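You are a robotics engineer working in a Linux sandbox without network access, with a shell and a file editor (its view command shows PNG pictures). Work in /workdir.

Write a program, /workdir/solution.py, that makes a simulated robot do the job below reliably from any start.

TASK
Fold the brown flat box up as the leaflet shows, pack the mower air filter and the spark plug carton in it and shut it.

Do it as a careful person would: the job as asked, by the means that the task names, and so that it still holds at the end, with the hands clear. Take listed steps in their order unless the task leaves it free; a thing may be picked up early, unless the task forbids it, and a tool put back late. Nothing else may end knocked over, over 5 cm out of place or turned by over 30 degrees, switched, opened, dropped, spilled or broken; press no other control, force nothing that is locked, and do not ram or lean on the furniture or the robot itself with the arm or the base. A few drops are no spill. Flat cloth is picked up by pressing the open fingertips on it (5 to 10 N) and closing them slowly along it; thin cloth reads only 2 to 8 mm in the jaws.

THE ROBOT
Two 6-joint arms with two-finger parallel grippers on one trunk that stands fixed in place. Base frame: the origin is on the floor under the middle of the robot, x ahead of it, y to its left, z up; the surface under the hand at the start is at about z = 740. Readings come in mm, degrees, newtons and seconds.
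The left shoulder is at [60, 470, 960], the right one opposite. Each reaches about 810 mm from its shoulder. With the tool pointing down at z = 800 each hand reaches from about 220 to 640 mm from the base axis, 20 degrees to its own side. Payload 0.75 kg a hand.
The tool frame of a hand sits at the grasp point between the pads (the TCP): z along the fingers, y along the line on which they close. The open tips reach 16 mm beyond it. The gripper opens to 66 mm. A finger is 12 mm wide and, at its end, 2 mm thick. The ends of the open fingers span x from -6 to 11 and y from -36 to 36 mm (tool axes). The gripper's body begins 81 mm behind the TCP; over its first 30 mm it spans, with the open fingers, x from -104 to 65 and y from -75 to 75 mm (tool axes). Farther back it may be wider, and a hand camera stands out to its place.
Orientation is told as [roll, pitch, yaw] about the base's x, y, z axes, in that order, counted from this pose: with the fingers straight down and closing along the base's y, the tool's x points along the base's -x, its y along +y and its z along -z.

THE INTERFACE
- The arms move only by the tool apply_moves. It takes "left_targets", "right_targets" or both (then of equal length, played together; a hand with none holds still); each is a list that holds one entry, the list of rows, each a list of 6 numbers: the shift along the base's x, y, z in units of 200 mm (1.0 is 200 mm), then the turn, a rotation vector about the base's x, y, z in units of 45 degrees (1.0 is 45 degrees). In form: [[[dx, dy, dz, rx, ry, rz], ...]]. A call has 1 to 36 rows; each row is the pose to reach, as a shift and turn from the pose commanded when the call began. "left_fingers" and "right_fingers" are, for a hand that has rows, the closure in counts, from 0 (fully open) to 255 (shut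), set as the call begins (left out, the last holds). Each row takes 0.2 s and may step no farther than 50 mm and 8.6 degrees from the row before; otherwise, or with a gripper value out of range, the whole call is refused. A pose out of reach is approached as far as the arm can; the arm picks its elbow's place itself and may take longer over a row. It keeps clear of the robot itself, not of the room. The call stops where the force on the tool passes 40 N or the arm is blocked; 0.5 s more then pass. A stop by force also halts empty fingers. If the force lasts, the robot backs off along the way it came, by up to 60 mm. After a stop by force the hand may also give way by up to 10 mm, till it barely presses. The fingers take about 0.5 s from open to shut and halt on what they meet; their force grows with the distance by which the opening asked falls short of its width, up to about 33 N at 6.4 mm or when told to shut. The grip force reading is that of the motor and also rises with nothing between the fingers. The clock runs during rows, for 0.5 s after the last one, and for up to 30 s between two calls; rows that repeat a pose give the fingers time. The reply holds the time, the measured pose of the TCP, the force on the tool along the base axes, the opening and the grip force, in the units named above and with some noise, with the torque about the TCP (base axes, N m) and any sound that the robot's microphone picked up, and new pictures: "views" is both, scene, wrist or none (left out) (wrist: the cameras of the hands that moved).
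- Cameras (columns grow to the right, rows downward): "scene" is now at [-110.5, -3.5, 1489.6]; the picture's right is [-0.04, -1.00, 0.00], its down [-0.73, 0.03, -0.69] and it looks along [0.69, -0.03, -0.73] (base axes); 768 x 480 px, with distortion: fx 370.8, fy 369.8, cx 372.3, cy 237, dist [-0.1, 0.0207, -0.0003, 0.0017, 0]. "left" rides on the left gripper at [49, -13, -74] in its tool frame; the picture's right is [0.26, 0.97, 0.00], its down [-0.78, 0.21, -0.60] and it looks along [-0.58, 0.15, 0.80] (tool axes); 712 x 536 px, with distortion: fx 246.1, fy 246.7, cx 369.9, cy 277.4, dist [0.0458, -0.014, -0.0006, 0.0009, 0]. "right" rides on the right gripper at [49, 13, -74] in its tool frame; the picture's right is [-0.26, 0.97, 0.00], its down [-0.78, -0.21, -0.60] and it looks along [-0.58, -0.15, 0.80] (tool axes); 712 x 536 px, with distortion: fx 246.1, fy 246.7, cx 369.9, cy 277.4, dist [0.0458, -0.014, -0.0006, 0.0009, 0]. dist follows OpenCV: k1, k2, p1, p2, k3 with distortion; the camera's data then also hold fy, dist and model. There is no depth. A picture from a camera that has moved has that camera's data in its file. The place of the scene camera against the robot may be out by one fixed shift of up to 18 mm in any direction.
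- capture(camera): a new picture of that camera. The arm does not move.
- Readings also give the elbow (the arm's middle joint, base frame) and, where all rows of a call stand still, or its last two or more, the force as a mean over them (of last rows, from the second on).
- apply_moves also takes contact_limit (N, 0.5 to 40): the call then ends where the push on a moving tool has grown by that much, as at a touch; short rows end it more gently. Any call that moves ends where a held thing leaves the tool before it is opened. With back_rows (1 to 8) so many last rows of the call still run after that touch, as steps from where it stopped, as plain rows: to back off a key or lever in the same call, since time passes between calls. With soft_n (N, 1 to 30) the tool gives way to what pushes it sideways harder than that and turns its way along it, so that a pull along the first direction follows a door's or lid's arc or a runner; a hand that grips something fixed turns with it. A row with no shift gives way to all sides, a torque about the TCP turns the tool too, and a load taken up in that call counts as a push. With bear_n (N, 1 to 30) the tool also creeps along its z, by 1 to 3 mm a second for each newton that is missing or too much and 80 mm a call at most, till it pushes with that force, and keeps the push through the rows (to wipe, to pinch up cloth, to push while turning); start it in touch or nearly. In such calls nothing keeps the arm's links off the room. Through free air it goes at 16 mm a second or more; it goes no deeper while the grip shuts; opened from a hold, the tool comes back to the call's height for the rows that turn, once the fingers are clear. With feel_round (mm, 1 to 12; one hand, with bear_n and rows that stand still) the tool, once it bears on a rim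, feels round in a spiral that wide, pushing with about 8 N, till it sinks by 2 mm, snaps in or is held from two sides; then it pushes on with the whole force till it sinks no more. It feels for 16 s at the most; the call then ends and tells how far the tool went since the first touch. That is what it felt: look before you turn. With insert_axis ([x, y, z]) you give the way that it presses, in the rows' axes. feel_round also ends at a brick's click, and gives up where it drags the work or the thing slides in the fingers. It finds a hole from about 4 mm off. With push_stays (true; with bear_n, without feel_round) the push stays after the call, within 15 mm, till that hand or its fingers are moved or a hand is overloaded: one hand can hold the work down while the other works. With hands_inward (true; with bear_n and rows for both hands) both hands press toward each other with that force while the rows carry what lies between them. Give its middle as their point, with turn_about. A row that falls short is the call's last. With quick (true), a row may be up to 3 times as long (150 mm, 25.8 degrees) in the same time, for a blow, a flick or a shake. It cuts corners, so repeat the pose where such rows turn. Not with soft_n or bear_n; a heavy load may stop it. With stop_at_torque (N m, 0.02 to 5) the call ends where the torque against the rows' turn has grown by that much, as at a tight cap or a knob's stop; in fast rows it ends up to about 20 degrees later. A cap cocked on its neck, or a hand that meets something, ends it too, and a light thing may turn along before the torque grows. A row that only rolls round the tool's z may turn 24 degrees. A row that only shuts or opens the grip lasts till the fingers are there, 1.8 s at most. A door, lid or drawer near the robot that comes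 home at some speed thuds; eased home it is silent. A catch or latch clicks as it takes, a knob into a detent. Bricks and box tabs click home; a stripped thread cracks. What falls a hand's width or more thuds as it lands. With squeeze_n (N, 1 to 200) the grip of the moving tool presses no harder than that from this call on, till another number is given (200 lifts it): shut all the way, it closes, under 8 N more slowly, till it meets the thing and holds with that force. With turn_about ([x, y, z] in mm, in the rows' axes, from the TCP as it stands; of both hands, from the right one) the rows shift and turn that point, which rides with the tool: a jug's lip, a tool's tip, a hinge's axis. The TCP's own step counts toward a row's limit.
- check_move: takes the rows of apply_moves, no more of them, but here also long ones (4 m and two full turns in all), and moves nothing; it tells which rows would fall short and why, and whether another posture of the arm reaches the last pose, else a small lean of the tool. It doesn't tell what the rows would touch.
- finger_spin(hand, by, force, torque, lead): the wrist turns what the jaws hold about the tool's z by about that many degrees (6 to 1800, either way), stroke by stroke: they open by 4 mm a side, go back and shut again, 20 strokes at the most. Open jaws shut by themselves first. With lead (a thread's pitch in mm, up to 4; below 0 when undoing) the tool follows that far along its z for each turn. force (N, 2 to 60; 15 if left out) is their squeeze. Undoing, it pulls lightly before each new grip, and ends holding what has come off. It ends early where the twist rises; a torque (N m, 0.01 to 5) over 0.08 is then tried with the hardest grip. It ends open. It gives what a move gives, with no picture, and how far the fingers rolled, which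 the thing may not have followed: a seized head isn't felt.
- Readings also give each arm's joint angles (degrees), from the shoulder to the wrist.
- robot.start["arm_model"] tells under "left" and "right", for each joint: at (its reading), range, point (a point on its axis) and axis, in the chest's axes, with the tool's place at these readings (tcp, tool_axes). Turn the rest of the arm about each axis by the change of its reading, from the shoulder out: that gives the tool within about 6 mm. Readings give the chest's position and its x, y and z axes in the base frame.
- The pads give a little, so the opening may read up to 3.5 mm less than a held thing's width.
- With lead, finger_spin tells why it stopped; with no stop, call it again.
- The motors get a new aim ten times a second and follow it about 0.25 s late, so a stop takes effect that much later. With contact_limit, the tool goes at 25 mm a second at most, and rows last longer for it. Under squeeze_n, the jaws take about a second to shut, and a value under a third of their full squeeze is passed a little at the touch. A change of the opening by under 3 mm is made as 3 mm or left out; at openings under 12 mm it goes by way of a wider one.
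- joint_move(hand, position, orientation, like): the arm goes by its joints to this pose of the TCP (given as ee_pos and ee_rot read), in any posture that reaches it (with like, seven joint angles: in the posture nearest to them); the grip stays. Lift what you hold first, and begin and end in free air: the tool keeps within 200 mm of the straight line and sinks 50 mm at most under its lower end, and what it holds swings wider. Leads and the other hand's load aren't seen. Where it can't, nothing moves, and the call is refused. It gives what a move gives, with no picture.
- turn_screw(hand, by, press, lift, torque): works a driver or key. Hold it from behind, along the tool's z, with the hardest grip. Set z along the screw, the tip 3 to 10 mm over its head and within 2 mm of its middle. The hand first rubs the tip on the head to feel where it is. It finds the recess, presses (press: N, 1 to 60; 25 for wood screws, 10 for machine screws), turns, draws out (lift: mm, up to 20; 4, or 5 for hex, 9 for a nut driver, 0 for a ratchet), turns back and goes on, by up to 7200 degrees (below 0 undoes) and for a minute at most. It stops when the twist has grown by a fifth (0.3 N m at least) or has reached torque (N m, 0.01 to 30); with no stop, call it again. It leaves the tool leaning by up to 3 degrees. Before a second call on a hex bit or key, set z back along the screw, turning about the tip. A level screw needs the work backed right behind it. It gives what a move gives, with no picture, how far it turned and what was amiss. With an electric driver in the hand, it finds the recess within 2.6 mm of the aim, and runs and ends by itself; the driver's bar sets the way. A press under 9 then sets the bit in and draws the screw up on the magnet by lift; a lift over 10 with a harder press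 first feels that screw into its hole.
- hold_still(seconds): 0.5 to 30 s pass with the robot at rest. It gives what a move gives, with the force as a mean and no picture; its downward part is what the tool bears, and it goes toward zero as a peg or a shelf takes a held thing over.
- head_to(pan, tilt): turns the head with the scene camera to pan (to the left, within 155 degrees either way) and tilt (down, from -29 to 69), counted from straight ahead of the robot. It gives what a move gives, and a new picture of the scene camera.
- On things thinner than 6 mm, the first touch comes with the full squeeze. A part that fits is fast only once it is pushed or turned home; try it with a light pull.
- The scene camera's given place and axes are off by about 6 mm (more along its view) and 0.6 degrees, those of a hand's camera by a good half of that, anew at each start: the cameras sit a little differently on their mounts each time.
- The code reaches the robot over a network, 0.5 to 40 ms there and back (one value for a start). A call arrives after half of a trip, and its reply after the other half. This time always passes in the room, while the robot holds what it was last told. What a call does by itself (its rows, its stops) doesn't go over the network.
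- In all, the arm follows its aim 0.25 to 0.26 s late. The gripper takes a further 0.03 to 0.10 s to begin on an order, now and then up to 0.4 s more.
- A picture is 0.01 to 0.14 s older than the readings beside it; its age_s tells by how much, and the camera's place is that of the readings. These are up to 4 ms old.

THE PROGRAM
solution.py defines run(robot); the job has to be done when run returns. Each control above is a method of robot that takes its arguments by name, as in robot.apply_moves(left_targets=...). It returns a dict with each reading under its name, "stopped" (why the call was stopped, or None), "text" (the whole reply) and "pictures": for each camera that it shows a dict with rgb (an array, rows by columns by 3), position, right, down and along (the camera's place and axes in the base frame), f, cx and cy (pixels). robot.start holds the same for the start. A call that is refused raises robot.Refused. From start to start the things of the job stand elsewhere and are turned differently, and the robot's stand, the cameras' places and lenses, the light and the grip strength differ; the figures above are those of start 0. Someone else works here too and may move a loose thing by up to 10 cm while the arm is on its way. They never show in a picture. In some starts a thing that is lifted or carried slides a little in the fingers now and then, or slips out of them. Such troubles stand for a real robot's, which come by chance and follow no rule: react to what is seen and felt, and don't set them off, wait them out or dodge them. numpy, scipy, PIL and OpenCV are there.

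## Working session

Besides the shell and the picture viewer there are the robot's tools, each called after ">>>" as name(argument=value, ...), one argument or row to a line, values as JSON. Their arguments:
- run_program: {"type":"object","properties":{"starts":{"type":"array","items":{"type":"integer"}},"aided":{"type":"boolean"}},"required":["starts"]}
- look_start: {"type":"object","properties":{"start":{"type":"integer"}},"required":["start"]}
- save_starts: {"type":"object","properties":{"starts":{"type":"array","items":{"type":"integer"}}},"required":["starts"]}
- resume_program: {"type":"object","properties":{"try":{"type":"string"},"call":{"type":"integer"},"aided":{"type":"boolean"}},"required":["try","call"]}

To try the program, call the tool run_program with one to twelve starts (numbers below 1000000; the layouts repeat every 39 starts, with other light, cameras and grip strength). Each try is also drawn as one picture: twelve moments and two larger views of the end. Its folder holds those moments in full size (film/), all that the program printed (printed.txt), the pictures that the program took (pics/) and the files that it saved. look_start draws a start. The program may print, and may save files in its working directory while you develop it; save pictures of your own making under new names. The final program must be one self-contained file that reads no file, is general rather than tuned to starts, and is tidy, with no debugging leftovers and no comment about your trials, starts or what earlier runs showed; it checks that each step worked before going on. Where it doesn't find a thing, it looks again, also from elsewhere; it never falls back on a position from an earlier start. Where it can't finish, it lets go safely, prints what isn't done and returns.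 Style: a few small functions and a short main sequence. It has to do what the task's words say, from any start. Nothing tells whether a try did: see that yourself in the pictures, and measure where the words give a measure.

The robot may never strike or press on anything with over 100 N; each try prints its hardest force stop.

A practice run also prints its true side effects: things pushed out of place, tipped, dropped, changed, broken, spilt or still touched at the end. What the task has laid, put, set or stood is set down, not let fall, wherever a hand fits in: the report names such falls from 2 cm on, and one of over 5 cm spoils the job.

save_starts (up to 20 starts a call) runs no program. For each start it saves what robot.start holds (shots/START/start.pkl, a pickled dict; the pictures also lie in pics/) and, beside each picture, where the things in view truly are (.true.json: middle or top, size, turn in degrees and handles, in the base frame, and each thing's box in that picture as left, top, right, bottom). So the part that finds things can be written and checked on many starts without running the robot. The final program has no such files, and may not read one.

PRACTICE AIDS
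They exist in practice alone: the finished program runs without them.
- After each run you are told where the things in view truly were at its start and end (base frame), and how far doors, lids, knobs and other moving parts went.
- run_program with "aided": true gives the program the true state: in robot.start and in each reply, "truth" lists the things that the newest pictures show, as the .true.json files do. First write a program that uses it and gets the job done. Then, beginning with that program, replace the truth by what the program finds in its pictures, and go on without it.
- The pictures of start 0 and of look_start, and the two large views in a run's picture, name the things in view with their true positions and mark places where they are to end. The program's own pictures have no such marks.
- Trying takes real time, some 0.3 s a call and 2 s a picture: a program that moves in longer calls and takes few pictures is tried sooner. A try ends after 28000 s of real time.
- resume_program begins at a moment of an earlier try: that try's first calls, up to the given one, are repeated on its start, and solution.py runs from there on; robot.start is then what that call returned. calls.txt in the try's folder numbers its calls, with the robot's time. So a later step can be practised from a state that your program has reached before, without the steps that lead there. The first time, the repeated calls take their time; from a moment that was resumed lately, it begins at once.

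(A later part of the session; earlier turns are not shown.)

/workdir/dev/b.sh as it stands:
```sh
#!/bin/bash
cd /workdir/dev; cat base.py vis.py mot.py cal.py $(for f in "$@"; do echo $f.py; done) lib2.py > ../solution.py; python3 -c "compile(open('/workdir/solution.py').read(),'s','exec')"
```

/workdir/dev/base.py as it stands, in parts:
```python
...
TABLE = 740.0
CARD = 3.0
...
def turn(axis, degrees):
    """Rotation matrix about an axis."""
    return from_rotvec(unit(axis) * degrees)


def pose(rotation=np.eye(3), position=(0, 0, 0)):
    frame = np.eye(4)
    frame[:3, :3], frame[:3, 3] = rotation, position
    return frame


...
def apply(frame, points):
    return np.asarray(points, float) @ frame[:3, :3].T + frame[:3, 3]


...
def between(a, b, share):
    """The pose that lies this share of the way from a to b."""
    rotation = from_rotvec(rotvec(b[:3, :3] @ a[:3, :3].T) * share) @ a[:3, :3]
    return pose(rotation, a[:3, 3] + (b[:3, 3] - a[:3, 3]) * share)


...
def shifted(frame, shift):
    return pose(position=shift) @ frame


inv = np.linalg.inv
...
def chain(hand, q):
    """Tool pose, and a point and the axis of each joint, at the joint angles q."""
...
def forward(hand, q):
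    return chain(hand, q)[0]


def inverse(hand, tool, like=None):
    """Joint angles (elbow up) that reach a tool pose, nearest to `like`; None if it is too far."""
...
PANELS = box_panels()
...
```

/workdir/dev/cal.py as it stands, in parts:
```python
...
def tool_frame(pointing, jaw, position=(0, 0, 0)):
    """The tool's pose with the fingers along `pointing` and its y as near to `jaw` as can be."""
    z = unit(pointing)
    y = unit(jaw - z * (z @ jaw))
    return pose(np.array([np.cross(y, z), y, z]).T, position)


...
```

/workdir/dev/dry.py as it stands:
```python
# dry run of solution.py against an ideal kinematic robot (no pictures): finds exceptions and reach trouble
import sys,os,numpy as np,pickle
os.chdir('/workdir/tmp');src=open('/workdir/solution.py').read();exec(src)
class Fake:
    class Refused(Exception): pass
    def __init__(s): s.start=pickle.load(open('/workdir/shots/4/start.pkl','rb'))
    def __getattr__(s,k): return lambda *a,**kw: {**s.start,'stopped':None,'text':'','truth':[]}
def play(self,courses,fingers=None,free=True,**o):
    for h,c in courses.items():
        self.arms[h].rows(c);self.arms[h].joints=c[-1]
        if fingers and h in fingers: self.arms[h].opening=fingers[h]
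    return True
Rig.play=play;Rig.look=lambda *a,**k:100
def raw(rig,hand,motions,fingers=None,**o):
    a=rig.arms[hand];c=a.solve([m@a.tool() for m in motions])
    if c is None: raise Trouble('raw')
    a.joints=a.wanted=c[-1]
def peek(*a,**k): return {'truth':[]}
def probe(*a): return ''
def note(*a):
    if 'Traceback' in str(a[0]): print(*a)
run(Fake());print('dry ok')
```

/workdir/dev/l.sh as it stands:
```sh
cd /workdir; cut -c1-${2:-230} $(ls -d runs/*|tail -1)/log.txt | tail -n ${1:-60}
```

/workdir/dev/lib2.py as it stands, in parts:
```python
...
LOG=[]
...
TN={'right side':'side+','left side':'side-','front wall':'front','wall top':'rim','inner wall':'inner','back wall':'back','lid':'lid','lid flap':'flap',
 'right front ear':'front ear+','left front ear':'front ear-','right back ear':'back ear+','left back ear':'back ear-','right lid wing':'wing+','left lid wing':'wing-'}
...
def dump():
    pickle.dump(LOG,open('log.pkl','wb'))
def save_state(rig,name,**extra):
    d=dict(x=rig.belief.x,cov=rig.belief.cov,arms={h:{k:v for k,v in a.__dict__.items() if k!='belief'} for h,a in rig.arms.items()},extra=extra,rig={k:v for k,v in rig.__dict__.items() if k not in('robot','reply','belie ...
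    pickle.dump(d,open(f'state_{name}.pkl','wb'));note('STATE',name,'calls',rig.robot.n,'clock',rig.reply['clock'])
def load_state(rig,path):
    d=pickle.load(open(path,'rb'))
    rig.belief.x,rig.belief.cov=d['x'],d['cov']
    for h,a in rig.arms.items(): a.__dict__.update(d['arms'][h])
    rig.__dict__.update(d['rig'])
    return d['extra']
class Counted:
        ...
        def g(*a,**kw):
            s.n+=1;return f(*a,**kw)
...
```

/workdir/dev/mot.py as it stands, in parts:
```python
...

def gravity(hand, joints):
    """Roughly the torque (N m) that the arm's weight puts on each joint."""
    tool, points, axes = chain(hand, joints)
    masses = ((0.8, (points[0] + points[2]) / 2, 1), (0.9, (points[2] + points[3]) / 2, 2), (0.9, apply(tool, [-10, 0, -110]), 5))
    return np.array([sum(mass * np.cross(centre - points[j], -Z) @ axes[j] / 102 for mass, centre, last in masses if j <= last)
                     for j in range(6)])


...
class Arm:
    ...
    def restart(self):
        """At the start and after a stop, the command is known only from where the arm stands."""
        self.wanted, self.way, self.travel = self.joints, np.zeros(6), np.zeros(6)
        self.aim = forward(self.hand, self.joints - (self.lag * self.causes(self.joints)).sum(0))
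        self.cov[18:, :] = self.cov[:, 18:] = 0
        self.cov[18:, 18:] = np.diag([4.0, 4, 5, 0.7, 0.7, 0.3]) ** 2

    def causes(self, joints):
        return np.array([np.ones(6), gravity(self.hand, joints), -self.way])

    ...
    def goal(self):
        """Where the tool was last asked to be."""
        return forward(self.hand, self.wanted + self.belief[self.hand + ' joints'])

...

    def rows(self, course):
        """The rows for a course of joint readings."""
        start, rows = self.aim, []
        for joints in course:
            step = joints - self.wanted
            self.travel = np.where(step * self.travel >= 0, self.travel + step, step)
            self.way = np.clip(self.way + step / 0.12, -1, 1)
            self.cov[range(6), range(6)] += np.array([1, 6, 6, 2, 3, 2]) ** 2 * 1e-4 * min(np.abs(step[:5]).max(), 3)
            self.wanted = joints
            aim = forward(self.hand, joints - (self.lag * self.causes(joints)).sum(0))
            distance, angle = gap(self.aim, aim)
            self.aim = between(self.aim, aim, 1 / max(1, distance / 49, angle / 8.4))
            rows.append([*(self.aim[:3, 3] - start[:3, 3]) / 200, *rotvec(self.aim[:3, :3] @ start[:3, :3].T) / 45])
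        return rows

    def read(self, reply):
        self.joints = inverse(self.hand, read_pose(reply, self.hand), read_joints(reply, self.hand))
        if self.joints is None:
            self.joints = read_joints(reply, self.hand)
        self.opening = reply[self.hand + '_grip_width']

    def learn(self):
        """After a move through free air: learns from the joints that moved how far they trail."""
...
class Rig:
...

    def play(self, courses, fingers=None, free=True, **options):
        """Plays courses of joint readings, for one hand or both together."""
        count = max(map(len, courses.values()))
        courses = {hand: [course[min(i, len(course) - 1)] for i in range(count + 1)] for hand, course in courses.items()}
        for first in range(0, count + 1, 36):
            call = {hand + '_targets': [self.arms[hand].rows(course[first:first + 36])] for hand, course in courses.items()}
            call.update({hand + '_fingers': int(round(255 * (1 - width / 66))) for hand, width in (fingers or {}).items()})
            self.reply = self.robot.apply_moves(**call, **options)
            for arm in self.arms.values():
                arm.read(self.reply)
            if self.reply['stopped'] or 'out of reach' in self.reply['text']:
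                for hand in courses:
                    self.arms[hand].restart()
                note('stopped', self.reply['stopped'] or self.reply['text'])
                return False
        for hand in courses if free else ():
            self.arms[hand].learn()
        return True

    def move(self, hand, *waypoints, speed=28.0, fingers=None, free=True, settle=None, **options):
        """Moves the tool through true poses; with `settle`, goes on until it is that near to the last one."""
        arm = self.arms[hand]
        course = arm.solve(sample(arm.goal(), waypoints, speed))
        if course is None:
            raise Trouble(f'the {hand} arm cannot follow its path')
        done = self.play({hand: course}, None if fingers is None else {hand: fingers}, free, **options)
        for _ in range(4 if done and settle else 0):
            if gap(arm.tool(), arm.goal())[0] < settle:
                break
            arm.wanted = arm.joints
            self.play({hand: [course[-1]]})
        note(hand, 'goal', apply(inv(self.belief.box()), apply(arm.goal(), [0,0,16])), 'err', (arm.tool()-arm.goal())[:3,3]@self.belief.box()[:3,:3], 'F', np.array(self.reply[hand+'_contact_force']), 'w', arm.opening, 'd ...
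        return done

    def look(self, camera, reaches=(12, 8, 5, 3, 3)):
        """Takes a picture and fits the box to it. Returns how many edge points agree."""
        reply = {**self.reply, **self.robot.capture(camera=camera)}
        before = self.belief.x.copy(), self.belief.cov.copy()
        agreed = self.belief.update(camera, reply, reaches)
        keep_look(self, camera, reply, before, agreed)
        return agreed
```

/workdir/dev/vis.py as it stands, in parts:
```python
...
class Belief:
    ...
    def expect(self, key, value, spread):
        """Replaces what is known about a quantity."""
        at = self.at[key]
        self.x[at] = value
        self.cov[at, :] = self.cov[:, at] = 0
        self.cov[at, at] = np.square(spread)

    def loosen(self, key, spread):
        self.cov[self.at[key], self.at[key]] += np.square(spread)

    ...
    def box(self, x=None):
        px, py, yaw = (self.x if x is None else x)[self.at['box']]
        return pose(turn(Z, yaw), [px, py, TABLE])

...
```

```bash
cd /workdir; cp dev/mot.py dev/mot_old.py; python3 - <<'E'
s=open('dev/mot.py').read()
s=s.replace('''def gravity(hand, joints):''','''COMPLIANCE = np.array([0.37, 0.2, 0.22, 0.6, 0.4, 0.6])  # degrees that each joint gives for 1 N m


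def joint_torques(hand, joints, force, point=(0, 0, 0), torque=np.zeros(3)):
    """The torque (N m) on each joint from a force at a point of the tool, and from a torque on it."""
    tool, points, axes = chain(hand, joints)
    return np.cross(axes, apply(tool, point) - points) @ force / 1000 + axes @ torque


def gravity(hand, joints):''')
s=s.replace('''        """At the start and after a stop, the command is known only from where the arm stands."""
        self.wanted, self.way, self.travel = self.joints, np.zeros(6), np.zeros(6)
        self.aim = forward(self.hand, self.joints - (self.lag * self.causes(self.joints)).sum(0))
''','''        """At the start and after a stop, the command is known only from where the arm stands and how it strains."""
        self.wanted, self.way, self.travel = self.joints, np.zeros(6), np.zeros(6)
        self.press, self.contact = 0.0, np.zeros(3)
        self.aim = forward(self.hand, self.joints - (self.lag * self.causes(self.joints)).sum(0) - COMPLIANCE * self.strain)
''')
s=s.replace('''np.diag([4.0, 4, 5, 0.7, 0.7, 0.3]) ** 2''','''np.diag([2.5, 2.5, 3, 0.5, 0.5, 0.3]) ** 2''')
s=s.replace('''    def rows(self, course):
        """The rows for a course of joint readings."""''','''    def rows(self, course, press):
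        """The rows for a course of joint readings, while the point `contact` bears down with `press` newtons."""''')
s=s.replace('''            aim = forward(self.hand, joints - (self.lag * self.causes(joints)).sum(0))
            distance''','''            self.press += np.clip(press - self.press, -8, 5)
            give = COMPLIANCE * joint_torques(self.hand, joints, -Z * self.press, self.contact)
            aim = forward(self.hand, joints + give - (self.lag * self.causes(joints)).sum(0))
            distance''')
s=s.replace('''        self.opening = reply[self.hand + '_grip_width']
''','''        self.opening = reply[self.hand + '_grip_width']
        self.strain = joint_torques(self.hand, self.joints, reply[self.hand + '_contact_force'], torque=reply[self.hand + '_torque'])
''')
s=s.replace('''    def play(self, courses, fingers=None, free=True, **options):''','''    def play(self, courses, fingers=None, free=True, press=0.0, **options):''')
s=s.replace('''        count = max(map(len, courses.values()))
''','''        count = max(max(len(course), int(abs(press - self.arms[hand].press) / 5) + 1) for hand, course in courses.items())
''')
s=s.replace('.rows(course[first:first + 36])]','.rows(course[first:first + 36], press)]')
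s=s.replace('''            if self.reply['stopped'] or''','''            for hand in courses: KD.append((hand,self.reply['stopped'],self.arms[hand].aim,self.arms[hand].joints,self.arms[hand].strain,self.arms[hand].way))
            if self.reply['stopped'] or''')
s=s.replace("for hand in courses if free else ():","for hand in courses if free and not press else ():")
a=s.index("        note(hand, 'goal'");b=s.index("        return done")
s=s[:a]+"        told(self, hand)\n"+s[b:]
open('dev/mot.py','w').write(s)
s=open('dev/lib2.py').read()
s=s.replace("LOG=[]","""LOG=[];KD=[]
def told(rig,hand):
    arm=rig.arms[hand];C=getattr(rig,'C',None)
    if C is None: C=rig.belief.box()
    T=inv(C)@arm.tool();G=inv(C)@arm.goal()
    tips=apply(T,[[0,-arm.opening/2,16],[0,arm.opening/2,16]])
    note(hand[0],'tips',*(tips if arm.opening>1 else tips[:1]),'z',(T[:3,2]*57.3).round(1),'err',(T-G)[:3,3],'P',round(arm.press),'F',(np.array(rig.reply[hand+'_contact_force'])@C[:3,:3]).round(),'w',arm.opening,rig.reply[hand+'_grasp_force'],'t',rig.reply['clock'])""")
s=s.replace("    pickle.dump(LOG,open('log.pkl','wb'))","    pickle.dump(LOG,open('log.pkl','wb'));pickle.dump(KD,open('kd.pkl','wb'))")
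open('dev/lib2.py','w').write(s)
s=open('dev/dry.py').read()
s=s.replace("def play(self,courses,fingers=None,free=True,**o):","def play(self,courses,fingers=None,free=True,press=0,**o):").replace(".rows(c);",".rows(c,press);")
open('dev/dry.py','w').write(s)
E
cat > dev/fold.py <<'E'


# ---------------------------------------------------------------- folding

def tip(width=0.0, finger=0):
    """The end of a finger (-1, 1; 0: between both) in the tool's frame."""
    return np.array([0.0, finger * width / 2, 16.0])


def placed(frame, local, point):
    """The pose, turned as `frame`, that puts a point of the tool on a place."""
    return pose(frame[:3, :3], np.asarray(point, float) - frame[:3, :3] @ local)


def sind(degrees):
    return np.sin(np.radians(degrees))


def cosd(degrees):
    return np.cos(np.radians(degrees))


def crease_frame(name, along=0.0):
    """A frame on a flat panel's crease, in the box's frame: x points out over the panel, z up."""
    _, point, axis, _ = PANELS[name]
    outward = np.cross(Z, axis)
    return pose(np.array([outward, np.cross(Z, outward), Z]).T, point + np.abs(axis) * along)


def panel_width(name):
    return apply(inv(crease_frame(name)), np.c_[PANELS[name][3], np.zeros(len(PANELS[name][3]))])[:, 0].max()


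def bear(rig, hand, tool, contact, force, **options):
    """Sets a point of the tool down on what lies under it at this pose, and bears on it. Returns the pose reached."""
    arm = rig.arms[hand]
    arm.contact = contact
    rig.move(hand, tool, speed=3, free=False)
    rig.move(hand, tool, press=force, **options)
    tool = shifted(tool, Z * (apply(arm.tool(), contact) - apply(tool, contact))[2])
    return tool


def slide(rig, hand, goal, spot=(0, 40), force=10):
    """Drags the blank with both open fingertips."""
    start = rig.belief.box()
    target = pose(turn(Z, goal[2]), [*goal[:2], TABLE])
    grip = placed(tool_frame(-Z, X), tip(), [*spot, CARD + 1])
    rig.move(hand, shifted(start @ grip, Z * 60), fingers=66)
    rig.move(hand, shifted(start @ grip, Z * 5), settle=1.5)
    grip = inv(start) @ bear(rig, hand, start @ grip, tip(), force)
    rig.move(hand, *[between(start, target, share) @ grip for share in (0.25, 0.5, 0.75, 1)], speed=10, press=force)
    rig.move(hand, shifted(target @ grip, Z * 80))
    rig.belief.expect('box', goal, [10, 10, 6])


def pinch(rig, hand, name, along, flip, inset, top=50, force=18, squeeze=12, drift=0.15, tilt=-2.3, steps=3, hold=0):
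    arm, angle, width = rig.arms[hand], rig.belief[name], panel_width(name)
    C = rig.C = rig.belief.box() @ crease_frame(name, along)
    span = inset + width * cosd(angle) + CARD / 2 * sind(angle)
    opening = min(66, span + 5)
    level = CARD / 2 + 1

    def at(lean, opening, back=0.0, lift=0.0):
        frame = tool_frame([sind(lean), 0, -cosd(lean)], flip * X)
        return C @ placed(frame, tip(opening + 4, -flip), [-inset - 2 - back, 0, level + lift])
    rig.move(hand, at(tilt, opening, lift=max(25, width * sind(angle) + 15)), fingers=opening)
    rig.move(hand, at(tilt, opening, lift=4), settle=1.0)
    contact = tip(opening + 4, -flip)
    level = apply(inv(C) @ bear(rig, hand, at(tilt, opening), contact, force), contact)[2]
    rig.move(hand, at(tilt, span), fingers=0, squeeze_n=squeeze, press=force, speed=1)
    lean = tilt
    for following in np.linspace(0, top, steps + 1)[1:]:
        arm.contact = tip(arm.opening + 4, -flip)
        rig.move(hand, *[at(a, arm.opening, drift * (a - tilt)) for a in np.linspace(lean, following, 4)[1:]], speed=5, press=force)
        lean = following
        peek(rig, hand, f'lean {lean:.0f}')
    if hold:
        rig.robot.hold_still(seconds=hold)
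    opening = min(66, arm.opening + 6)
    rig.move(hand, at(lean, opening, drift * lean, 5), fingers=opening, free=False)
    rig.move(hand, at(lean, opening, drift * lean + 15, 35), at(0, opening, drift * lean + 15, 80))
    rig.C = None
E
cat > dev/h2.py <<'E'

def relook(rig,hand,loosen={},box=(8,8,2)):
    rig.belief.loosen('box',box)
    for k,(v,s) in loosen.items(): rig.belief.expect(k,v,s)
    return rig.look(hand,(30,18,10,5,3,3))
def cheat(rig,o=None,box=True):
    """set crease angles (and rough box pose) from truth (dev)"""
    o=o or peek(rig,'scene')
    for t in o['truth']:
        if t['name'][15:] in TN: rig.belief.expect(TN[t['name'][15:]],t['now'],1.0 if abs(t['now'])>2 else 1e-3)
        if t['name']=='brown flat box' and box: rig.belief.expect('box',[*t['centre'][:2],t['yaw']],[3,3,1])
    return o
def cl(rig,hand):
    cheat(rig,peek(rig,hand));rig.look(hand,(10,5,3,3))
E
cat > dev/e13.py <<'E'
def main(rig):
    load_state(rig,'/workdir/runs/008_start4/state_cal.pkl')
    slide(rig,'left',[320,200,0])
    cl(rig,'left')
    save_state(rig,'a')
    pinch(rig,'left','side+',0,1,10)
    cl(rig,'left')
    a=rig.belief['side+']
    pinch(rig,'left','side+',0,1,min(26,60-49.2*cosd(a)))
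    cl(rig,'left')
    save_state(rig,'b')
E
dev/b.sh h2 fold e13 && python3 dev/dry.py
```

```text
dry ok
```

>>> resume_program(
  try="runs/008_start4",
  call=22,
  aided=true,
)

```text
start 4: the program ran to its end; ended at 115 s after 46 calls; force stops 0; side effects: none; picture: runs/022_start4/film.png
truly, at the start (base frame, mm): brown flat box middle [303.0, 89.0, 741.0], turned 20.0 degrees; mower air filter middle [387.0, -162.0, 750.0], turned -9.0 degrees; brown flat box inside top [302.0, 91.0, 743.0], turned 20.0 degrees; spark plug carton middle [323.0, -303.0, 751.0], turned -81.0 degrees; brown flat box right side middle [412.0, 129.0, 741.0], turned to 0.0 degrees (shut 90.0, open 0.0); brown flat box front wall middle [340.0, -11.0, 741.0], turned to -0.0 degrees (shut 90.0, open 0.0); brown flat box wall top middle [349.0, -37.0, 741.0], turned to -0.0 degrees (shut 90.0, open 0.0); brown flat box right front ear middle [449.0, 28.0, 741.0], turned to -0.0 degrees (shut 90.0, open 0.0); brown flat box back wall middle [266.0, 189.0, 741.0], turned to -0.0 degrees (shut 90.0, open 0.0); brown flat box inner wall middle [359.0, -62.0, 741.0], turned to -0.0 degrees (shut 90.0, open 0.0); brown flat box left side middle [194.0, 49.0, 741.0], turned to 0.0 degrees (shut 90.0, open 0.0); brown flat box right back ear middle [375.0, 228.0, 741.0], turned to 0.0 degrees (shut 90.0, open 0.0); brown flat box left front ear middle [231.0, -52.0, 741.0], turned to -0.0 degrees (shut 90.0, open 0.0); leaflet middle [635.0, 157.0, 873.0], turned -86.0 degrees; brown flat box lid middle [231.0, 284.0, 741.0], turned to -0.0 degrees (shut 90.0, open 0.0); brown flat box right lid wing middle [330.0, 323.0, 741.0], turned to 0.0 degrees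 (shut 90.0, open 0.0)
truly, at the end (base frame, mm): brown flat box middle [288.0, 147.0, 742.0], turned 19.0 degrees; mower air filter middle [387.0, -162.0, 750.0], turned -9.0 degrees; brown flat box inside top [288.0, 149.0, 743.0], turned 19.0 degrees; spark plug carton middle [323.0, -303.0, 751.0], turned -81.0 degrees; brown flat box right side middle [398.0, 185.0, 742.0], turned to 0.3 degrees (shut 90.0, open 0.0); brown flat box right back ear middle [364.0, 285.0, 742.0], turned to 0.4 degrees (shut 90.0, open 0.0); brown flat box right front ear middle [433.0, 83.0, 742.0], turned to -0.2 degrees (shut 90.0, open 0.0); brown flat box back wall middle [254.0, 248.0, 742.0], turned to 0.1 degrees (shut 90.0, open 0.0); brown flat box front wall middle [323.0, 47.0, 742.0], turned to -0.3 degrees (shut 90.0, open 0.0); brown flat box wall top middle [332.0, 20.0, 741.0], turned to 0.2 degrees (shut 90.0, open 0.0); brown flat box inner wall middle [340.0, -6.0, 742.0], turned to 0.3 degrees (shut 90.0, open 0.0); brown flat box right lid wing middle [320.0, 381.0, 742.0], turned to 0.1 degrees (shut 90.0, open 0.0); brown flat box left side middle [178.0, 110.0, 742.0], turned to 0.2 degrees (shut 90.0, open 0.0); brown flat box lid middle [221.0, 343.0, 741.0], turned to 0.0 degrees (shut 90.0, open 0.0); brown flat box left front ear middle [213.0, 8.0, 742.0], turned to 0.7 degrees (shut 90.0, open 0.0); leaflet middle [635.0, 157.0, 873.0], turned -86.0 degrees
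truly, parts that move: brown flat box right side turns from 90 (shut) to 0 (open) degrees: 0 at the start, 0 to 0.5 on the way, 0.3 at the end; brown flat box front wall turns from 90 (shut) to 0 (open) degrees: -0 at the start, -0.3 to 0.4 on the way, -0.3 at the end; brown flat box wall top turns from 90 (shut) to 0 (open) degrees: -0 at the start, -0 to 0.6 on the way, 0.2 at the end; brown flat box right front ear turns from 90 (shut) to 0 (open) degrees: -0 at the start, -0.2 to 0.3 on the way, -0.2 at the end; brown flat box back wall turns from 90 (shut) to 0 (open) degrees: -0 at the start, -0.8 to 0.2 on the way, 0.1 at the end; brown flat box inner wall turns from 90 (shut) to 0 (open) degrees: -0 at the start, -0 to 0.5 on the way, 0.3 at the end; brown flat box left side turns from 90 (shut) to 0 (open) degrees: 0 at the start, 0 to 0.2 on the way, 0.2 at the end; brown flat box right back ear turns from 90 (shut) to 0 (open) degrees: 0 at the start, 0 to 0.4 on the way, 0.4 at the end
```

```bash
cd /workdir; dev/l.sh 60 190
```

```text
l tips [-34.3  40.9  63.9] [31.8 40.7 63.9] z [ -0.    0.2 -57.3] err [-1.3  0.7 -0.1] P 0 F [-2.  6.  1.] w 66.1 0.1 t 55.8
l tips [-33.8  40.4   8.2] [32.3 40.6  8.2] z [ -0.    0.2 -57.3] err [-0.8  0.4 -0.8] P 0 F [-0.  1. -4.] w 66.1 0.0 t 61.4
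l tips [-32.3  37.7   5.3] [33.8 37.6  5.5] z [  0.1  -0.6 -57.3] err [ 0.7 -2.2  1.4] P 0 F [-1.  2.  3.] w 66.1 0.0 t 62.5
l tips [-32.   38.3   3.4] [33.9 38.3  3.7] z [  0.2  -0.4 -57.3] err [ 0.9 -1.6 -0.4] P 10 F [ 0.  3. 11.] w 65.9 0.0 t 63.8
l tips [ 36.3 149.8   4. ] [ 98.3 127.4   4.1] z [ -0.   -0.2 -57.3] err [-1.1 -1.2  0.5] P 10 F [-0. -6.  4.] w 65.9 0.1 t 67.3
l tips [ 36.7 151.4  82. ] [ 99.  129.2  81.6] z [ -0.3   0.1 -57.3] err [-0.4  0.4 -1.8] P 0 F [-1. -0. -5.] w 66.1 0.1 t 69.3
PEEK 0  69.3 [332.0, 176.0, 742.0] 21 t0 
LOOK 1 left 117 (535, 0.3555874558395734) [332.4 172.1  20.3]  | TRUE [332.0, 176.0, 742.0] 21 t0 
STATE a calls 12 clock 69.3
l tips [-10.9   0.1  30.3] [55.2  0.1 27.9] z [ -2.2  -0.3 -57.3] err [0.  0.1 3. ] P 0 F [-5.  5.  1.] w 66.1 0.0 t 71.8
l tips [-12.4   1.7   5.3] [53.6  1.7  2.4] z [ -2.5   0.4 -57.2] err [-1.4  1.6 -1.3] P 0 F [-0. -1. -2.] w 66.1 0.1 t 77.0
l tips [-10.9   0.1   2.7] [55.2  0.1  0.3] z [ -2.1   0.  -57.3] err [0.  0.1 0.4] P 0 F [-3.  5.  8.] w 66.1 0.1 t 78.1
l tips [-10.6   0.2   2.7] [55.5  0.2  0.3] z [ -2.1  -0.1 -57.3] err [0.3 0.2 0.4] P 18 F [ 2. -1. 24.] w 66.1 0.0 t 79.6
l tips [-10.7  -0.    3.1] [47.9 -0.2  1. ] z [ -2.   -0.4 -57.3] err [-1.1 -0.   0.5] P 18 F [ 4. -5. 10.] w 58.7 9.5 t 80.9
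l tips [-1.8  3.4  4.2] [22.2  3.3 11.2] z [ 16.    0.3 -55. ] err [-4.9  3.3 -4. ] P 18 F [ 1. -1.  2.] w 25.0 0.0 t 83.8
PEEK 2 lean 17 83.8 [335.0, 177.0, 742.0] 22 t0 
l tips [-6.3  7.1  3.4] z [ 31.2   1.2 -48. ] err [-1.   6.7 -7.3] P 18 F [ 3. -3. 11.] w 0.0 23.3 t 86.6
PEEK 3 lean 33 86.6 [332.0, 176.0, 741.0] 21 t0 
l tips [-12.    6.6   3.1] z [ 44.1   0.9 -36.6] err [ 6.6  6.3 -1.2] P 18 F [ 6.  5. 20.] w 0.0 23.9 t 89.1
PEEK 4 lean 50 89.1 [327.0, 173.0, 741.0] 21 t0 
l tips [-16.4   4.4   6.4] [-12.5   4.3  11.1] z [ 44.1   0.9 -36.6] err [ 1.7  4.1 -2.9] P 0 F [ 1. -3. -5.] w 6.1 0.4 t 90.7
l tips [-33.3   0.9  81.3] [-27.4   0.8  81.3] z [ -0.2   0.3 -57.3] err [-0.8  0.8 -1.5] P 0 F [-4.  6. -0.] w 5.9 0.1 t 94.2
PEEK 5  94.2 [310.0, 161.0, 742.0] 20 t0 back ear-=1
LOOK 6 left 77 (373, 0.19765024626393593) [310.5 157.4  19.4] back ear-=1 | TRUE [310.0, 161.0, 742.0] 20 t0 back ear-=1
l tips [-11.5   0.2  27.6] [53.7  0.5 25.2] z [ -2.1  -0.  -57.3] err [-0.6  0.4  0.3] P 0 F [-5.  5.  3.] w 65.2 0.1 t 96.3
l tips [-10.6   0.4   5.8] [54.5  0.6  3. ] z [ -2.4  -0.  -57.2] err [ 0.3  0.5 -0.7] P 0 F [-1.  2.  3.] w 65.2 0.0 t 97.8
l tips [-10.8   1.8   3. ] [53.9  1.5  0.1] z [ -2.6   0.2 -57.2] err [-0.   1.6  0.4] P 0 F [-4.  4.  5.] w 64.8 0.0 t 98.9
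l tips [-10.2   1.8   2.9] [54.2  1.6  0. ] z [ -2.5   0.2 -57.2] err [0.4 1.6 0.3] P 18 F [-5.  6. 24.] w 64.4 0.1 t 100.4
l tips [-9.5  1.6  2.8] [49.2  1.4  0.4] z [ -2.3   0.1 -57.3] err [ 0.7  1.5 -0.1] P 18 F [ 6. -6.  9.] w 58.7 11.1 t 101.8
l tips [1.4 4.2 4.9] [21.5  4.1 10.7] z [ 16.1   0.6 -55. ] err [-2.8  4.  -4.2] P 18 F [-0. -0.  0.] w 20.9 0.1 t 104.9
PEEK 7 lean 17 104.9 [313.0, 162.0, 742.0] 21 t0 back ear-=1
l tips [-5.8  6.3  3. ] z [ 31.4   1.  -48. ] err [ 2.   6.  -6.8] P 18 F [ 4. -1. 10.] w 0.0 22.4 t 107.6
PEEK 8 lean 33 107.6 [310.0, 162.0, 741.0] 20 t0 back ear-=1
l tips [-11.2   5.3   3. ] z [ 44.1   0.9 -36.6] err [ 8.1  5.  -1.6] P 18 F [ 7.  6. 19.] w 0.0 22.2 t 110.0
PEEK 9 lean 50 110.0 [306.0, 160.0, 741.0] 20 t0 back ear-=1
l tips [-16.5   2.1   8.1] [-12.6   2.1  12.8] z [ 44.2   0.4 -36.5] err [ 2.5  2.  -1.5] P 0 F [ 1. -7. -6.] w 6.1 0.3 t 111.5
l tips [-32.7   0.5  82.9] [-26.8   0.5  82.9] z [  0.1  -0.  -57.3] err [ 0.6  0.5 -0.1] P 0 F [-3.  6.  0.] w 5.9 0.1 t 115.0
PEEK 10  115.0 [288.0, 147.0, 742.0] 19 t0 back ear-=1
LOOK 11 left 61 (368, 0.22331105333639129) [288.4 144.3  18.1] back ear-=1 | TRUE [288.0, 147.0, 742.0] 19 t0 back ear-=1
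STATE b calls 46 clock 115.0
```

```bash
cd /workdir; cat > dev/t14.py <<'E'
import os
os.environ['PARTS']='base vis mot'
from dbg import *
import glob
np.set_printoptions(precision=2)
D=pickle.load(open(sorted(glob.glob('runs/*'))[-1]+'/kd.pkl','rb'))
dq=np.array([inverse(h,aim,q)-q for h,s,aim,q,st,way in D]);st=np.array([d[4] for d in D]);way=np.array([d[5] for d in D]);g=np.array([gravity(d[0],d[3]) for d in D])
for j in range(6):
    for A,t in ((np.c_[st[:,j],np.ones(len(D))],'s,1'),(np.c_[st[:,j],np.ones(len(D)),g[:,j],way[:,j]],'s,1,g,way')):
        c=np.linalg.lstsq(A,dq[:,j],rcond=None)[0];print(j+1,t,c,'res',np.std(A@c-dq[:,j]).round(3),'sd',np.std(dq[:,j]).round(2),end=' | ')
    print()
for i in range(len(D)): print(i,'J2',dq[i,1].round(2),st[i,1].round(1),way[i,1].round(1),g[i,1].round(1),' J3',dq[i,2].round(2),st[i,2].round(1),way[i,2].round(1),' J5',dq[i,4].round(2),st[i,4].round(1),way[i,4].round(1))
d=pickle.load(open(sorted(glob.glob('runs/*'))[-1]+'/state_b.pkl','rb'));print(d['arms']['left']['lag'])
E
python3 dev/t14.py
```

```text
1 s,1 [-0.33 -0.  ] res 0.142 sd 0.34 | 1 s,1,g,way [-0.29  0.02  0.    0.08] res 0.128 sd 0.34 | 
2 s,1 [-0.26 -0.83] res 0.73 sd 1.12 | 2 s,1,g,way [-0.19 -0.65 -0.03  0.74] res 0.318 sd 1.12 | 
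3 s,1 [-0.2  -0.55] res 0.227 sd 0.48 | 3 s,1,g,way [-0.13  0.15 -0.24  0.2 ] res 0.15 sd 0.48 | 
4 s,1 [-0.61 -0.12] res 0.186 sd 0.31 | 4 s,1,g,way [-0.67 -0.12 -0.13  0.05] res 0.18 sd 0.31 | 
5 s,1 [-0.1   0.18] res 0.302 sd 0.33 | 5 s,1,g,way [-0.1   0.25  1.07  0.25] res 0.212 sd 0.33 | 
6 s,1 [0.18 0.02] res 0.267 sd 0.27 | 6 s,1,g,way [-0.61  0.05  0.25  0.18] res 0.217 sd 0.27 | 
0 J2 0.11 0.4 1.0 7.1  J3 -1.07 2.2 -1.0  J5 -0.18 1.4 -1.0
1 J2 -0.04 -0.6 1.0 7.3  J3 -0.11 -0.6 1.0  J5 -0.32 -0.0 -1.0
2 J2 -1.03 0.0 -0.0 7.3  J3 -0.25 -0.7 1.0  J5 0.01 -0.3 -1.0
3 J2 -1.92 0.6 -1.0 7.3  J3 -0.64 -1.2 0.1  J5 0.6 -0.9 1.0
4 J2 -2.05 2.4 -1.0 7.3  J3 -0.85 1.6 -0.6  J5 0.46 0.0 1.0
5 J2 -2.12 1.6 -1.0 7.3  J3 -0.92 1.1 -1.0  J5 0.25 0.1 0.6
6 J2 0.03 -0.5 1.0 7.3  J3 -0.81 0.7 -0.9  J5 0.2 0.7 -1.0
7 J2 0.59 -3.9 1.0 7.3  J3 -0.36 -1.0 -0.9  J5 0.24 0.5 -1.0
8 J2 -1.05 -2.4 -1.0 6.1  J3 0.3 -3.0 1.0  J5 -0.07 -1.1 -1.0
9 J2 -2.01 1.5 -1.0 5.7  J3 -0.94 0.9 -1.0  J5 0.52 -0.3 1.0
10 J2 -0.01 0.7 1.0 8.0  J3 -1.24 2.2 -1.0  J5 0.57 1.1 1.0
11 J2 0.06 -1.1 1.0 8.1  J3 -0.77 -0.5 0.4  J5 0.44 0.1 -1.0
12 J2 -0.09 0.5 1.0 8.1  J3 -1.13 2.3 -1.0  J5 0.59 1.3 1.0
13 J2 -0.57 -0.3 0.6 8.2  J3 -0.66 0.3 -1.0  J5 -0.03 0.4 -0.4
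14 J2 -1.43 -0.7 -0.3 8.1  J3 -0.13 -2.1 1.0  J5 -0.04 -1.1 -1.0
15 J2 -2.08 1.1 -1.0 8.1  J3 -0.74 0.4 -0.3  J5 -0.13 -0.0 -1.0
16 J2 0.05 -2.2 1.0 8.1  J3 -0.69 0.8 -0.3  J5 0.13 1.5 -1.0
17 J2 1.64 -10.4 1.0 8.1  J3 0.02 -5.2 -0.3  J5 0.01 0.6 -1.0
18 J2 -0.1 -5.8 -1.0 8.1  J3 0.03 -4.8 1.0  J5 0.54 -1.2 -1.0
19 J2 -0.43 -1.1 -1.0 7.5  J3 -0.17 -1.1 1.0  J5 0.5 -0.3 -1.0
20 J2 0.84 -5.3 1.0 7.2  J3 0.29 -3.8 1.0  J5 0.12 0.3 1.0
21 J2 1.37 -7.0 1.0 7.2  J3 0.12 -1.6 0.5  J5 -0.5 3.6 1.0
22 J2 -2.46 1.5 -1.0 7.2  J3 -0.01 -0.3 1.0  J5 0.16 -0.8 1.0
23 J2 -0.11 0.9 1.0 7.3  J3 -0.86 2.6 -1.0  J5 0.39 1.3 1.0
24 J2 -0.03 0.2 1.0 7.9  J3 -1.13 2.3 -1.0  J5 0.07 1.6 -1.0
25 J2 -0.14 -0.6 1.0 8.0  J3 -0.6 0.5 0.4  J5 0.07 0.7 -1.0
26 J2 -0.06 -0.9 1.0 8.0  J3 -0.6 1.4 0.4  J5 -0.34 1.3 -1.0
27 J2 1.46 -9.4 1.0 8.0  J3 0.17 -2.3 0.4  J5 -0.5 1.5 -1.0
28 J2 -0.54 -5.4 -1.0 8.0  J3 0.29 -4.9 1.0  J5 -0.19 -1.2 -1.0
29 J2 -0.71 -0.3 -1.0 7.4  J3 -0.14 -0.2 1.0  J5 0.18 -0.2 -1.0
30 J2 0.67 -4.8 1.0 7.2  J3 0.2 -3.0 1.0  J5 0.26 0.6 1.0
31 J2 1.11 -6.4 1.0 7.2  J3 -0.39 -0.9 -0.7  J5 -0.39 3.8 1.0
32 J2 -2.41 0.9 -1.0 7.1  J3 -0.19 -1.7 1.0  J5 0.31 -1.2 1.0
33 J2 0.06 0.3 1.0 7.2  J3 -1.22 2.0 -1.0  J5 0.66 1.1 1.0
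[[-0.01 -0.3   0.48  0.13 -0.4  -0.18]
 [ 0.    0.17  0.11  0.56  0.27  0.  ]
 [ 0.16  1.    0.37  0.16  0.27  0.26]]
```

```bash
cd /workdir; python3 - <<'E'
s=open('dev/fold.py').read()
a=s.index('def pinch')
s=s[:a]+'''def pinch(rig, hand, name, along, flip, inset, top=50, force=26, squeeze=11, drift=0.15, tilt=-2.0, steps=3, hold=0, width=None):
    arm, angle, width = rig.arms[hand], rig.belief[name], width or panel_width(name)
    C = rig.C = rig.belief.box() @ crease_frame(name, along)
    span = inset + width * cosd(angle) + CARD / 2 * sind(angle)
    opening = min(66, span + 5)
    level = CARD / 2 + 0.3

    def at(lean, opening, back=0.0, lift=0.0):
        frame = tool_frame([sind(lean), 0, -cosd(lean)], flip * X)
        return C @ placed(frame, tip(opening + 4, -flip), [-inset - 2 - back, 0, level + lift])
    rig.move(hand, at(tilt, opening, lift=max(25, width * sind(angle) + 15)), fingers=opening)
    rig.move(hand, at(tilt, opening, lift=5), settle=1.5)
    contact = tip(opening + 4, -flip)
    level = apply(inv(C) @ bear(rig, hand, at(tilt, opening), contact, force), contact)[2]
    rig.move(hand, at(tilt, span), fingers=0, squeeze_n=squeeze, press=force, speed=1)
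    lean = tilt
    for following in np.linspace(0, top, steps + 1)[1:]:
        arm.contact = tip(arm.opening + 4, -flip)
        before = arm.opening
        rig.move(hand, *[at(a, arm.opening, drift * (a - tilt)) for a in np.linspace(lean, following, 4)[1:]], speed=5, press=force)
        lean = following
        peek(rig, hand, f'lean {lean:.0f}')
        if arm.opening < before - 15: break
    if hold:
        rig.robot.hold_still(seconds=hold)
    opening = min(66, arm.opening + 6)
    rig.move(hand, at(lean, opening, drift * lean, 5), fingers=opening, free=False)
    rig.move(hand, at(lean, opening, drift * lean + 15, 35), at(0, opening, drift * lean + 15, 80))
    rig.C = None
'''
open('dev/fold.py','w').write(s)
E
cat > dev/e13.py <<'E'
def main(rig):
    load_state(rig,'/workdir/runs/022_start4/state_a.pkl')
    pinch(rig,'left','side+',0,1,12,steps=10)
    cl(rig,'left')
    pinch(rig,'left','wing+',221,1,19,steps=10,squeeze=8)
    cl(rig,'left')
    save_state(rig,'b')
E
dev/b.sh h2 fold e13 && python3 dev/dry.py; sed -n 30,38p runs/022_start4/calls.txt
```

```text
dry ok
30 63.8 s apply_moves
31 67.3 s apply_moves
32 69.3 s apply_moves
33 69.3 s capture
34 69.3 s capture
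35 71.8 s apply_moves
36 73.3 s apply_moves
37 74.2 s apply_moves
38 75.1 s apply_moves
```

>>> resume_program(
  try="runs/022_start4",
  call=34,
  aided=true,
)

```text
start 4: the program ran to its end; ended at 105 s after 29 calls; force stops 0; side effects: none; picture: runs/023_start4/film.png
truly, at the start (base frame, mm): brown flat box middle [303.0, 89.0, 741.0], turned 20.0 degrees; mower air filter middle [387.0, -162.0, 750.0], turned -9.0 degrees; brown flat box inside top [302.0, 91.0, 743.0], turned 20.0 degrees; spark plug carton middle [323.0, -303.0, 751.0], turned -81.0 degrees; brown flat box right side middle [412.0, 129.0, 741.0], turned to 0.0 degrees (shut 90.0, open 0.0); brown flat box front wall middle [340.0, -11.0, 741.0], turned to -0.0 degrees (shut 90.0, open 0.0); brown flat box wall top middle [349.0, -37.0, 741.0], turned to -0.0 degrees (shut 90.0, open 0.0); brown flat box right front ear middle [449.0, 28.0, 741.0], turned to -0.0 degrees (shut 90.0, open 0.0); brown flat box back wall middle [266.0, 189.0, 741.0], turned to -0.0 degrees (shut 90.0, open 0.0); brown flat box inner wall middle [359.0, -62.0, 741.0], turned to -0.0 degrees (shut 90.0, open 0.0); brown flat box left side middle [194.0, 49.0, 741.0], turned to 0.0 degrees (shut 90.0, open 0.0); brown flat box right back ear middle [375.0, 228.0, 741.0], turned to 0.0 degrees (shut 90.0, open 0.0); brown flat box left front ear middle [231.0, -52.0, 741.0], turned to -0.0 degrees (shut 90.0, open 0.0); leaflet middle [635.0, 157.0, 873.0], turned -86.0 degrees; brown flat box lid middle [231.0, 284.0, 741.0], turned to -0.0 degrees (shut 90.0, open 0.0); brown flat box right lid wing middle [330.0, 323.0, 741.0], turned to 0.0 degrees (shut 90.0, open 0.0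)
truly, at the end (base frame, mm): brown flat box middle [326.0, 178.0, 742.0], turned 22.0 degrees; mower air filter middle [387.0, -162.0, 750.0], turned -9.0 degrees; brown flat box inside top [325.0, 180.0, 743.0], turned 22.0 degrees; spark plug carton middle [323.0, -303.0, 751.0], turned -81.0 degrees; brown flat box right lid wing middle [344.0, 413.0, 742.0], turned to 0.0 degrees (shut 90.0, open 0.0); brown flat box lid middle [247.0, 370.0, 741.0], turned to 0.0 degrees (shut 90.0, open 0.0); brown flat box lid flap middle [211.0, 460.0, 742.0], turned to 0.1 degrees (shut 90.0, open 0.0); brown flat box right back ear middle [393.0, 320.0, 742.0], turned to 0.0 degrees (shut 90.0, open 0.0); brown flat box back wall middle [286.0, 277.0, 742.0], turned to -0.0 degrees (shut 90.0, open 0.0); brown flat box left lid wing middle [148.0, 333.0, 742.0], turned to 0.0 degrees (shut 90.0, open 0.0); brown flat box right side middle [433.0, 222.0, 742.0], turned to 2.1 degrees (shut 90.0, open 0.0); brown flat box left side middle [218.0, 134.0, 742.0], turned to 0.0 degrees (shut 90.0, open 0.0); brown flat box right front ear middle [474.0, 123.0, 742.0], turned to 0.0 degrees (shut 90.0, open 0.0); brown flat box front wall middle [366.0, 80.0, 742.0], turned to 0.0 degrees (shut 90.0, open 0.0); brown flat box wall top middle [377.0, 54.0, 742.0], turned to 0.0 degrees (shut 90.0, open 0.0); brown flat box left front ear middle [259.0, 35.0, 742.0], turned to 0.0 degrees (shut 90.0, open 0.0)
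truly, parts that move: brown flat box right side turns from 90 (shut) to 0 (open) degrees: 0 at the start, 0 to 15.2 on the way, 2.1 at the end; brown flat box front wall turns from 90 (shut) to 0 (open) degrees: -0 at the start, -0 to -0 on the way, 0 at the end; brown flat box wall top turns from 90 (shut) to 0 (open) degrees: -0 at the start, -0 to -0 on the way, 0 at the end; brown flat box right front ear turns from 90 (shut) to 0 (open) degrees: -0 at the start, -0 to -0 on the way, 0 at the end; brown flat box back wall turns from 90 (shut) to 0 (open) degrees: -0 at the start, -0 to -0 on the way, -0 at the end; brown flat box inner wall turns from 90 (shut) to 0 (open) degrees: -0 at the start, -0 to -0 on the way, 0 at the end; brown flat box left side turns from 90 (shut) to 0 (open) degrees: 0 at the start, 0 to 0 on the way, 0 at the end; brown flat box right back ear turns from 90 (shut) to 0 (open) degrees: 0 at the start, 0 to 0 on the way, 0 at the end
```

```bash
cd /workdir; dev/l.sh 70 150
```

```text
l tips [-11.9  -0.4  28.9] [54.1 -0.4 26.8] z [ -1.8  -0.3 -57.3] err [ 0.1 -0.3  2.3] P 0 F [-4.  6.  1.] w 66.1 0.0 t 71.7
l tips [-12.3  -0.1   7.8] [53.8  0.2  5.3] z [ -2.2  -0.2 -57.3] err [-0.2  0.1  0.9] P 0 F [-1.  1.  1.] w 66.1 0.0 t 73.2
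l tips [-11.2  -0.5   3. ] [54.9 -0.3  0.7] z [ -2.   -0.4 -57.3] err [ 0.8 -0.3  1.3] P 0 F [-0. -0.  5.] w 66.1 0.1 t 74.3
l tips [-10.8  -0.4   3.1] [55.  -0.2  0.8] z [ -2.   -0.5 -57.3] err [ 1.1 -0.2  1.4] P 26 F [ 1. -1. 28.] w 65.9 0.0 t 76.2
l tips [-10.9  -0.3   2.6] [48.1 -0.2  0.9] z [ -1.7  -0.4 -57.3] err [-0.1 -0.1 -0.3] P 26 F [ 6. -8. 14.] w 59.0 8.9 t 77.7
l tips [-11.1   0.7   3. ] [46.8  0.8  8.2] z [  5.1  -0.2 -57.1] err [ 1.5  0.8 -0.3] P 26 F [ 6. -7. 14.] w 58.1 9.2 t 79.2
PEEK 0 lean 5 79.2 [331.0, 176.0, 741.0] 21 t0 side+=9
l tips [-11.2   0.7   3.3] [45.6  0.7 13.7] z [ 10.3  -0.4 -56.4] err [ 2.3  0.8 -0.1] P 26 F [ 8. -7. 14.] w 57.8 8.9 t 80.8
PEEK 1 lean 10 80.8 [331.0, 176.0, 741.0] 21 t0 side+=15
l tips [-9.4  2.7  3.1] [25.4  2.7 12.2] z [ 14.5   0.1 -55.4] err [-5.2  2.7 -3.5] P 26 F [ 1. -6.  9.] w 36.0 0.1 t 82.7
PEEK 2 lean 15 82.7 [331.0, 177.0, 741.0] 22 t0 side+=2
l tips [-16.7   2.4   5.8] [23.8  2.2 16.5] z [ 14.6   0.5 -55.4] err [-2.4  2.2 -3. ] P 0 F [ 1. -3. -5.] w 41.9 0.1 t 84.6
l tips [-29.5   1.5  81.1] [12.4  1.3 81.1] z [ -0.    0.4 -57.3] err [-0.3  1.2 -2. ] P 0 F [-3.  2. -3.] w 41.9 0.1 t 86.9
PEEK 3  86.9 [327.0, 177.0, 742.0] 21 t0 side+=2
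LOOK 4 left 78 (359, 0.22620596806104926) [327.5 172.8  20.6] side+=2 | TRUE [327.0, 177.0, 742.0] 21 t0 side+=2
l tips [-17.8  -0.8  27.7] [47.2 -0.7 25.5] z [ -2.   -0.  -57.3] err [ 1.  -0.8  1. ] P 0 F [ 4. -2. -2.] w 65.0 0.1 t 90.2
l tips [-17.6  -0.3   6.9] [47.3 -0.   4.6] z [ -2.   -0.2 -57.3] err [ 1.2 -0.1  0.1] P 0 F [-1.  1. -5.] w 65.0 0.0 t 92.7
l tips [-16.5  -1.5   2.7] [48.7 -1.3  0.9] z [ -1.6  -0.2 -57.3] err [ 2.3 -1.4  1.2] P 0 F [-3.  3.  7.] w 65.2 0.6 t 93.8
l tips [-16.3  -1.5   2.6] [48.9 -1.5  0.8] z [ -1.6  -0.2 -57.3] err [ 2.5 -1.4  1.1] P 26 F [-2.  1. 26.] w 65.2 0.5 t 95.7
l tips [-16.5  -1.4   2.7] [40.9 -1.4  1.1] z [ -1.6  -0.3 -57.3] err [ 1.  -1.3  0.4] P 26 F [ 6. -5. 10.] w 57.4 5.6 t 97.0
l tips [-18.2  -0.3   2.5] [38.5  0.   7.4] z [  4.9  -0.3 -57.1] err [ 1.7 -0.1 -0.4] P 26 F [ 9. -3.  7.] w 56.9 8.5 t 99.0
PEEK 5 lean 5 99.0 [327.0, 177.0, 742.0] 22 t0 side+=2 wing+=10
l tips [-16.3   1.4   2.7] [24.9  1.6  9.6] z [  9.4   0.1 -56.5] err [-2.8  1.5 -1.8] P 26 F [ 2. -5.  6.] w 41.8 0.5 t 100.5
PEEK 6 lean 10 100.5 [327.0, 179.0, 742.0] 22 t0 side+=2
l tips [-22.    1.6   7.8] [24.8  1.9 15.8] z [  9.6   0.3 -56.5] err [-1.5  1.7 -0.3] P 0 F [ 2. -1. -6.] w 47.5 0.1 t 102.4
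l tips [-34.6   0.   82.9] [12.9  0.3 83. ] z [  0.2   0.  -57.3] err [0.7 0.1 0.3] P 0 F [-0.  1. -4.] w 47.5 0.1 t 104.5
PEEK 7  104.5 [326.0, 178.0, 742.0] 22 t0 side+=2
LOOK 8 left 133 (608, 0.34511922748767737) [326.8 175.1  21.6] side+=2 | TRUE [326.0, 178.0, 742.0] 22 t0 side+=2
STATE b calls 29 clock 104.5
```

```bash
cd /workdir; cat > dev/e13.py <<'E'
def main(rig):
    load_state(rig,'/workdir/runs/022_start4/state_a.pkl')
    pinch(rig,'left','side+',0,1,12,steps=8,squeeze=18,force=30,drift=0.3)
    cl(rig,'left')
    pinch(rig,'left','wing+',221,1,19,steps=8,squeeze=15,force=30,drift=0.3)
    cl(rig,'left')
    save_state(rig,'b')
E
dev/b.sh h2 fold e13 && python3 dev/dry.py
```

```text
dry ok
```

>>> resume_program(
  try="runs/022_start4",
  call=34,
  aided=true,
)

```text
start 4: the program ran to its end; ended at 113 s after 38 calls; force stops 1, the hardest at 52 N; side effects: none; picture: runs/024_start4/film.png
truly, at the start (base frame, mm): brown flat box middle [303.0, 89.0, 741.0], turned 20.0 degrees; mower air filter middle [387.0, -162.0, 750.0], turned -9.0 degrees; brown flat box inside top [302.0, 91.0, 743.0], turned 20.0 degrees; spark plug carton middle [323.0, -303.0, 751.0], turned -81.0 degrees; brown flat box right side middle [412.0, 129.0, 741.0], turned to 0.0 degrees (shut 90.0, open 0.0); brown flat box front wall middle [340.0, -11.0, 741.0], turned to -0.0 degrees (shut 90.0, open 0.0); brown flat box wall top middle [349.0, -37.0, 741.0], turned to -0.0 degrees (shut 90.0, open 0.0); brown flat box right front ear middle [449.0, 28.0, 741.0], turned to -0.0 degrees (shut 90.0, open 0.0); brown flat box back wall middle [266.0, 189.0, 741.0], turned to -0.0 degrees (shut 90.0, open 0.0); brown flat box inner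 wall middle [359.0, -62.0, 741.0], turned to -0.0 degrees (shut 90.0, open 0.0); brown flat box left side middle [194.0, 49.0, 741.0], turned to 0.0 degrees (shut 90.0, open 0.0); brown flat box right back ear middle [375.0, 228.0, 741.0], turned to 0.0 degrees (shut 90.0, open 0.0); brown flat box left front ear middle [231.0, -52.0, 741.0], turned to -0.0 degrees (shut 90.0, open 0.0); leaflet middle [635.0, 157.0, 873.0], turned -86.0 degrees; brown flat box lid middle [231.0, 284.0, 741.0], turned to -0.0 degrees (shut 90.0, open 0.0); brown flat box right lid wing middle [330.0, 323.0, 741.0], turned to 0.0 degrees (shut 90.0, open 0.0)
truly, at the end (base frame, mm): brown flat box middle [308.0, 165.0, 742.0], turned 23.0 degrees; mower air filter middle [387.0, -162.0, 750.0], turned -9.0 degrees; brown flat box inside top [307.0, 167.0, 743.0], turned 23.0 degrees; spark plug carton middle [323.0, -303.0, 751.0], turned -81.0 degrees; brown flat box right lid wing middle [324.0, 400.0, 742.0], turned to 0.3 degrees (shut 90.0, open 0.0); brown flat box lid middle [227.0, 356.0, 741.0], turned to 0.1 degrees (shut 90.0, open 0.0); brown flat box right back ear middle [374.0, 307.0, 742.0], turned to 0.0 degrees (shut 90.0, open 0.0); brown flat box lid flap middle [190.0, 445.0, 742.0], turned to 0.4 degrees (shut 90.0, open 0.0); brown flat box back wall middle [266.0, 263.0, 742.0], turned to -0.1 degrees (shut 90.0, open 0.0); brown flat box left lid wing middle [129.0, 318.0, 742.0], turned to 0.1 degrees (shut 90.0, open 0.0); brown flat box right side middle [415.0, 210.0, 742.0], turned to 0.0 degrees (shut 90.0, open 0.0); brown flat box left side middle [201.0, 120.0, 742.0], turned to 0.1 degrees (shut 90.0, open 0.0); brown flat box right front ear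 middle [456.0, 111.0, 742.0], turned to 0.5 degrees (shut 90.0, open 0.0); brown flat box front wall middle [349.0, 67.0, 742.0], turned to 0.1 degrees (shut 90.0, open 0.0); brown flat box wall top middle [360.0, 41.0, 742.0], turned to 0.1 degrees (shut 90.0, open 0.0); brown flat box left front ear middle [242.0, 21.0, 742.0], turned to 0.7 degrees (shut 90.0, open 0.0)
truly, parts that move: brown flat box right side turns from 90 (shut) to 0 (open) degrees: 0 at the start, 0 to 1.2 on the way, 0 at the end; brown flat box front wall turns from 90 (shut) to 0 (open) degrees: -0 at the start, -0 to 0.1 on the way, 0.1 at the end; brown flat box wall top turns from 90 (shut) to 0 (open) degrees: -0 at the start, -0 to 0.1 on the way, 0.1 at the end; brown flat box right front ear turns from 90 (shut) to 0 (open) degrees: -0 at the start, -0 to 0.5 on the way, 0.5 at the end; brown flat box back wall turns from 90 (shut) to 0 (open) degrees: -0 at the start, -0.4 to -0 on the way, -0.1 at the end; brown flat box inner wall turns from 90 (shut) to 0 (open) degrees: -0 at the start, -0 to -0 on the way, -0 at the end; brown flat box left side turns from 90 (shut) to 0 (open) degrees: 0 at the start, 0 to 0.1 on the way, 0.1 at the end; brown flat box right back ear turns from 90 (shut) to 0 (open) degrees: 0 at the start, 0 to 0.1 on the way, 0 at the end
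```

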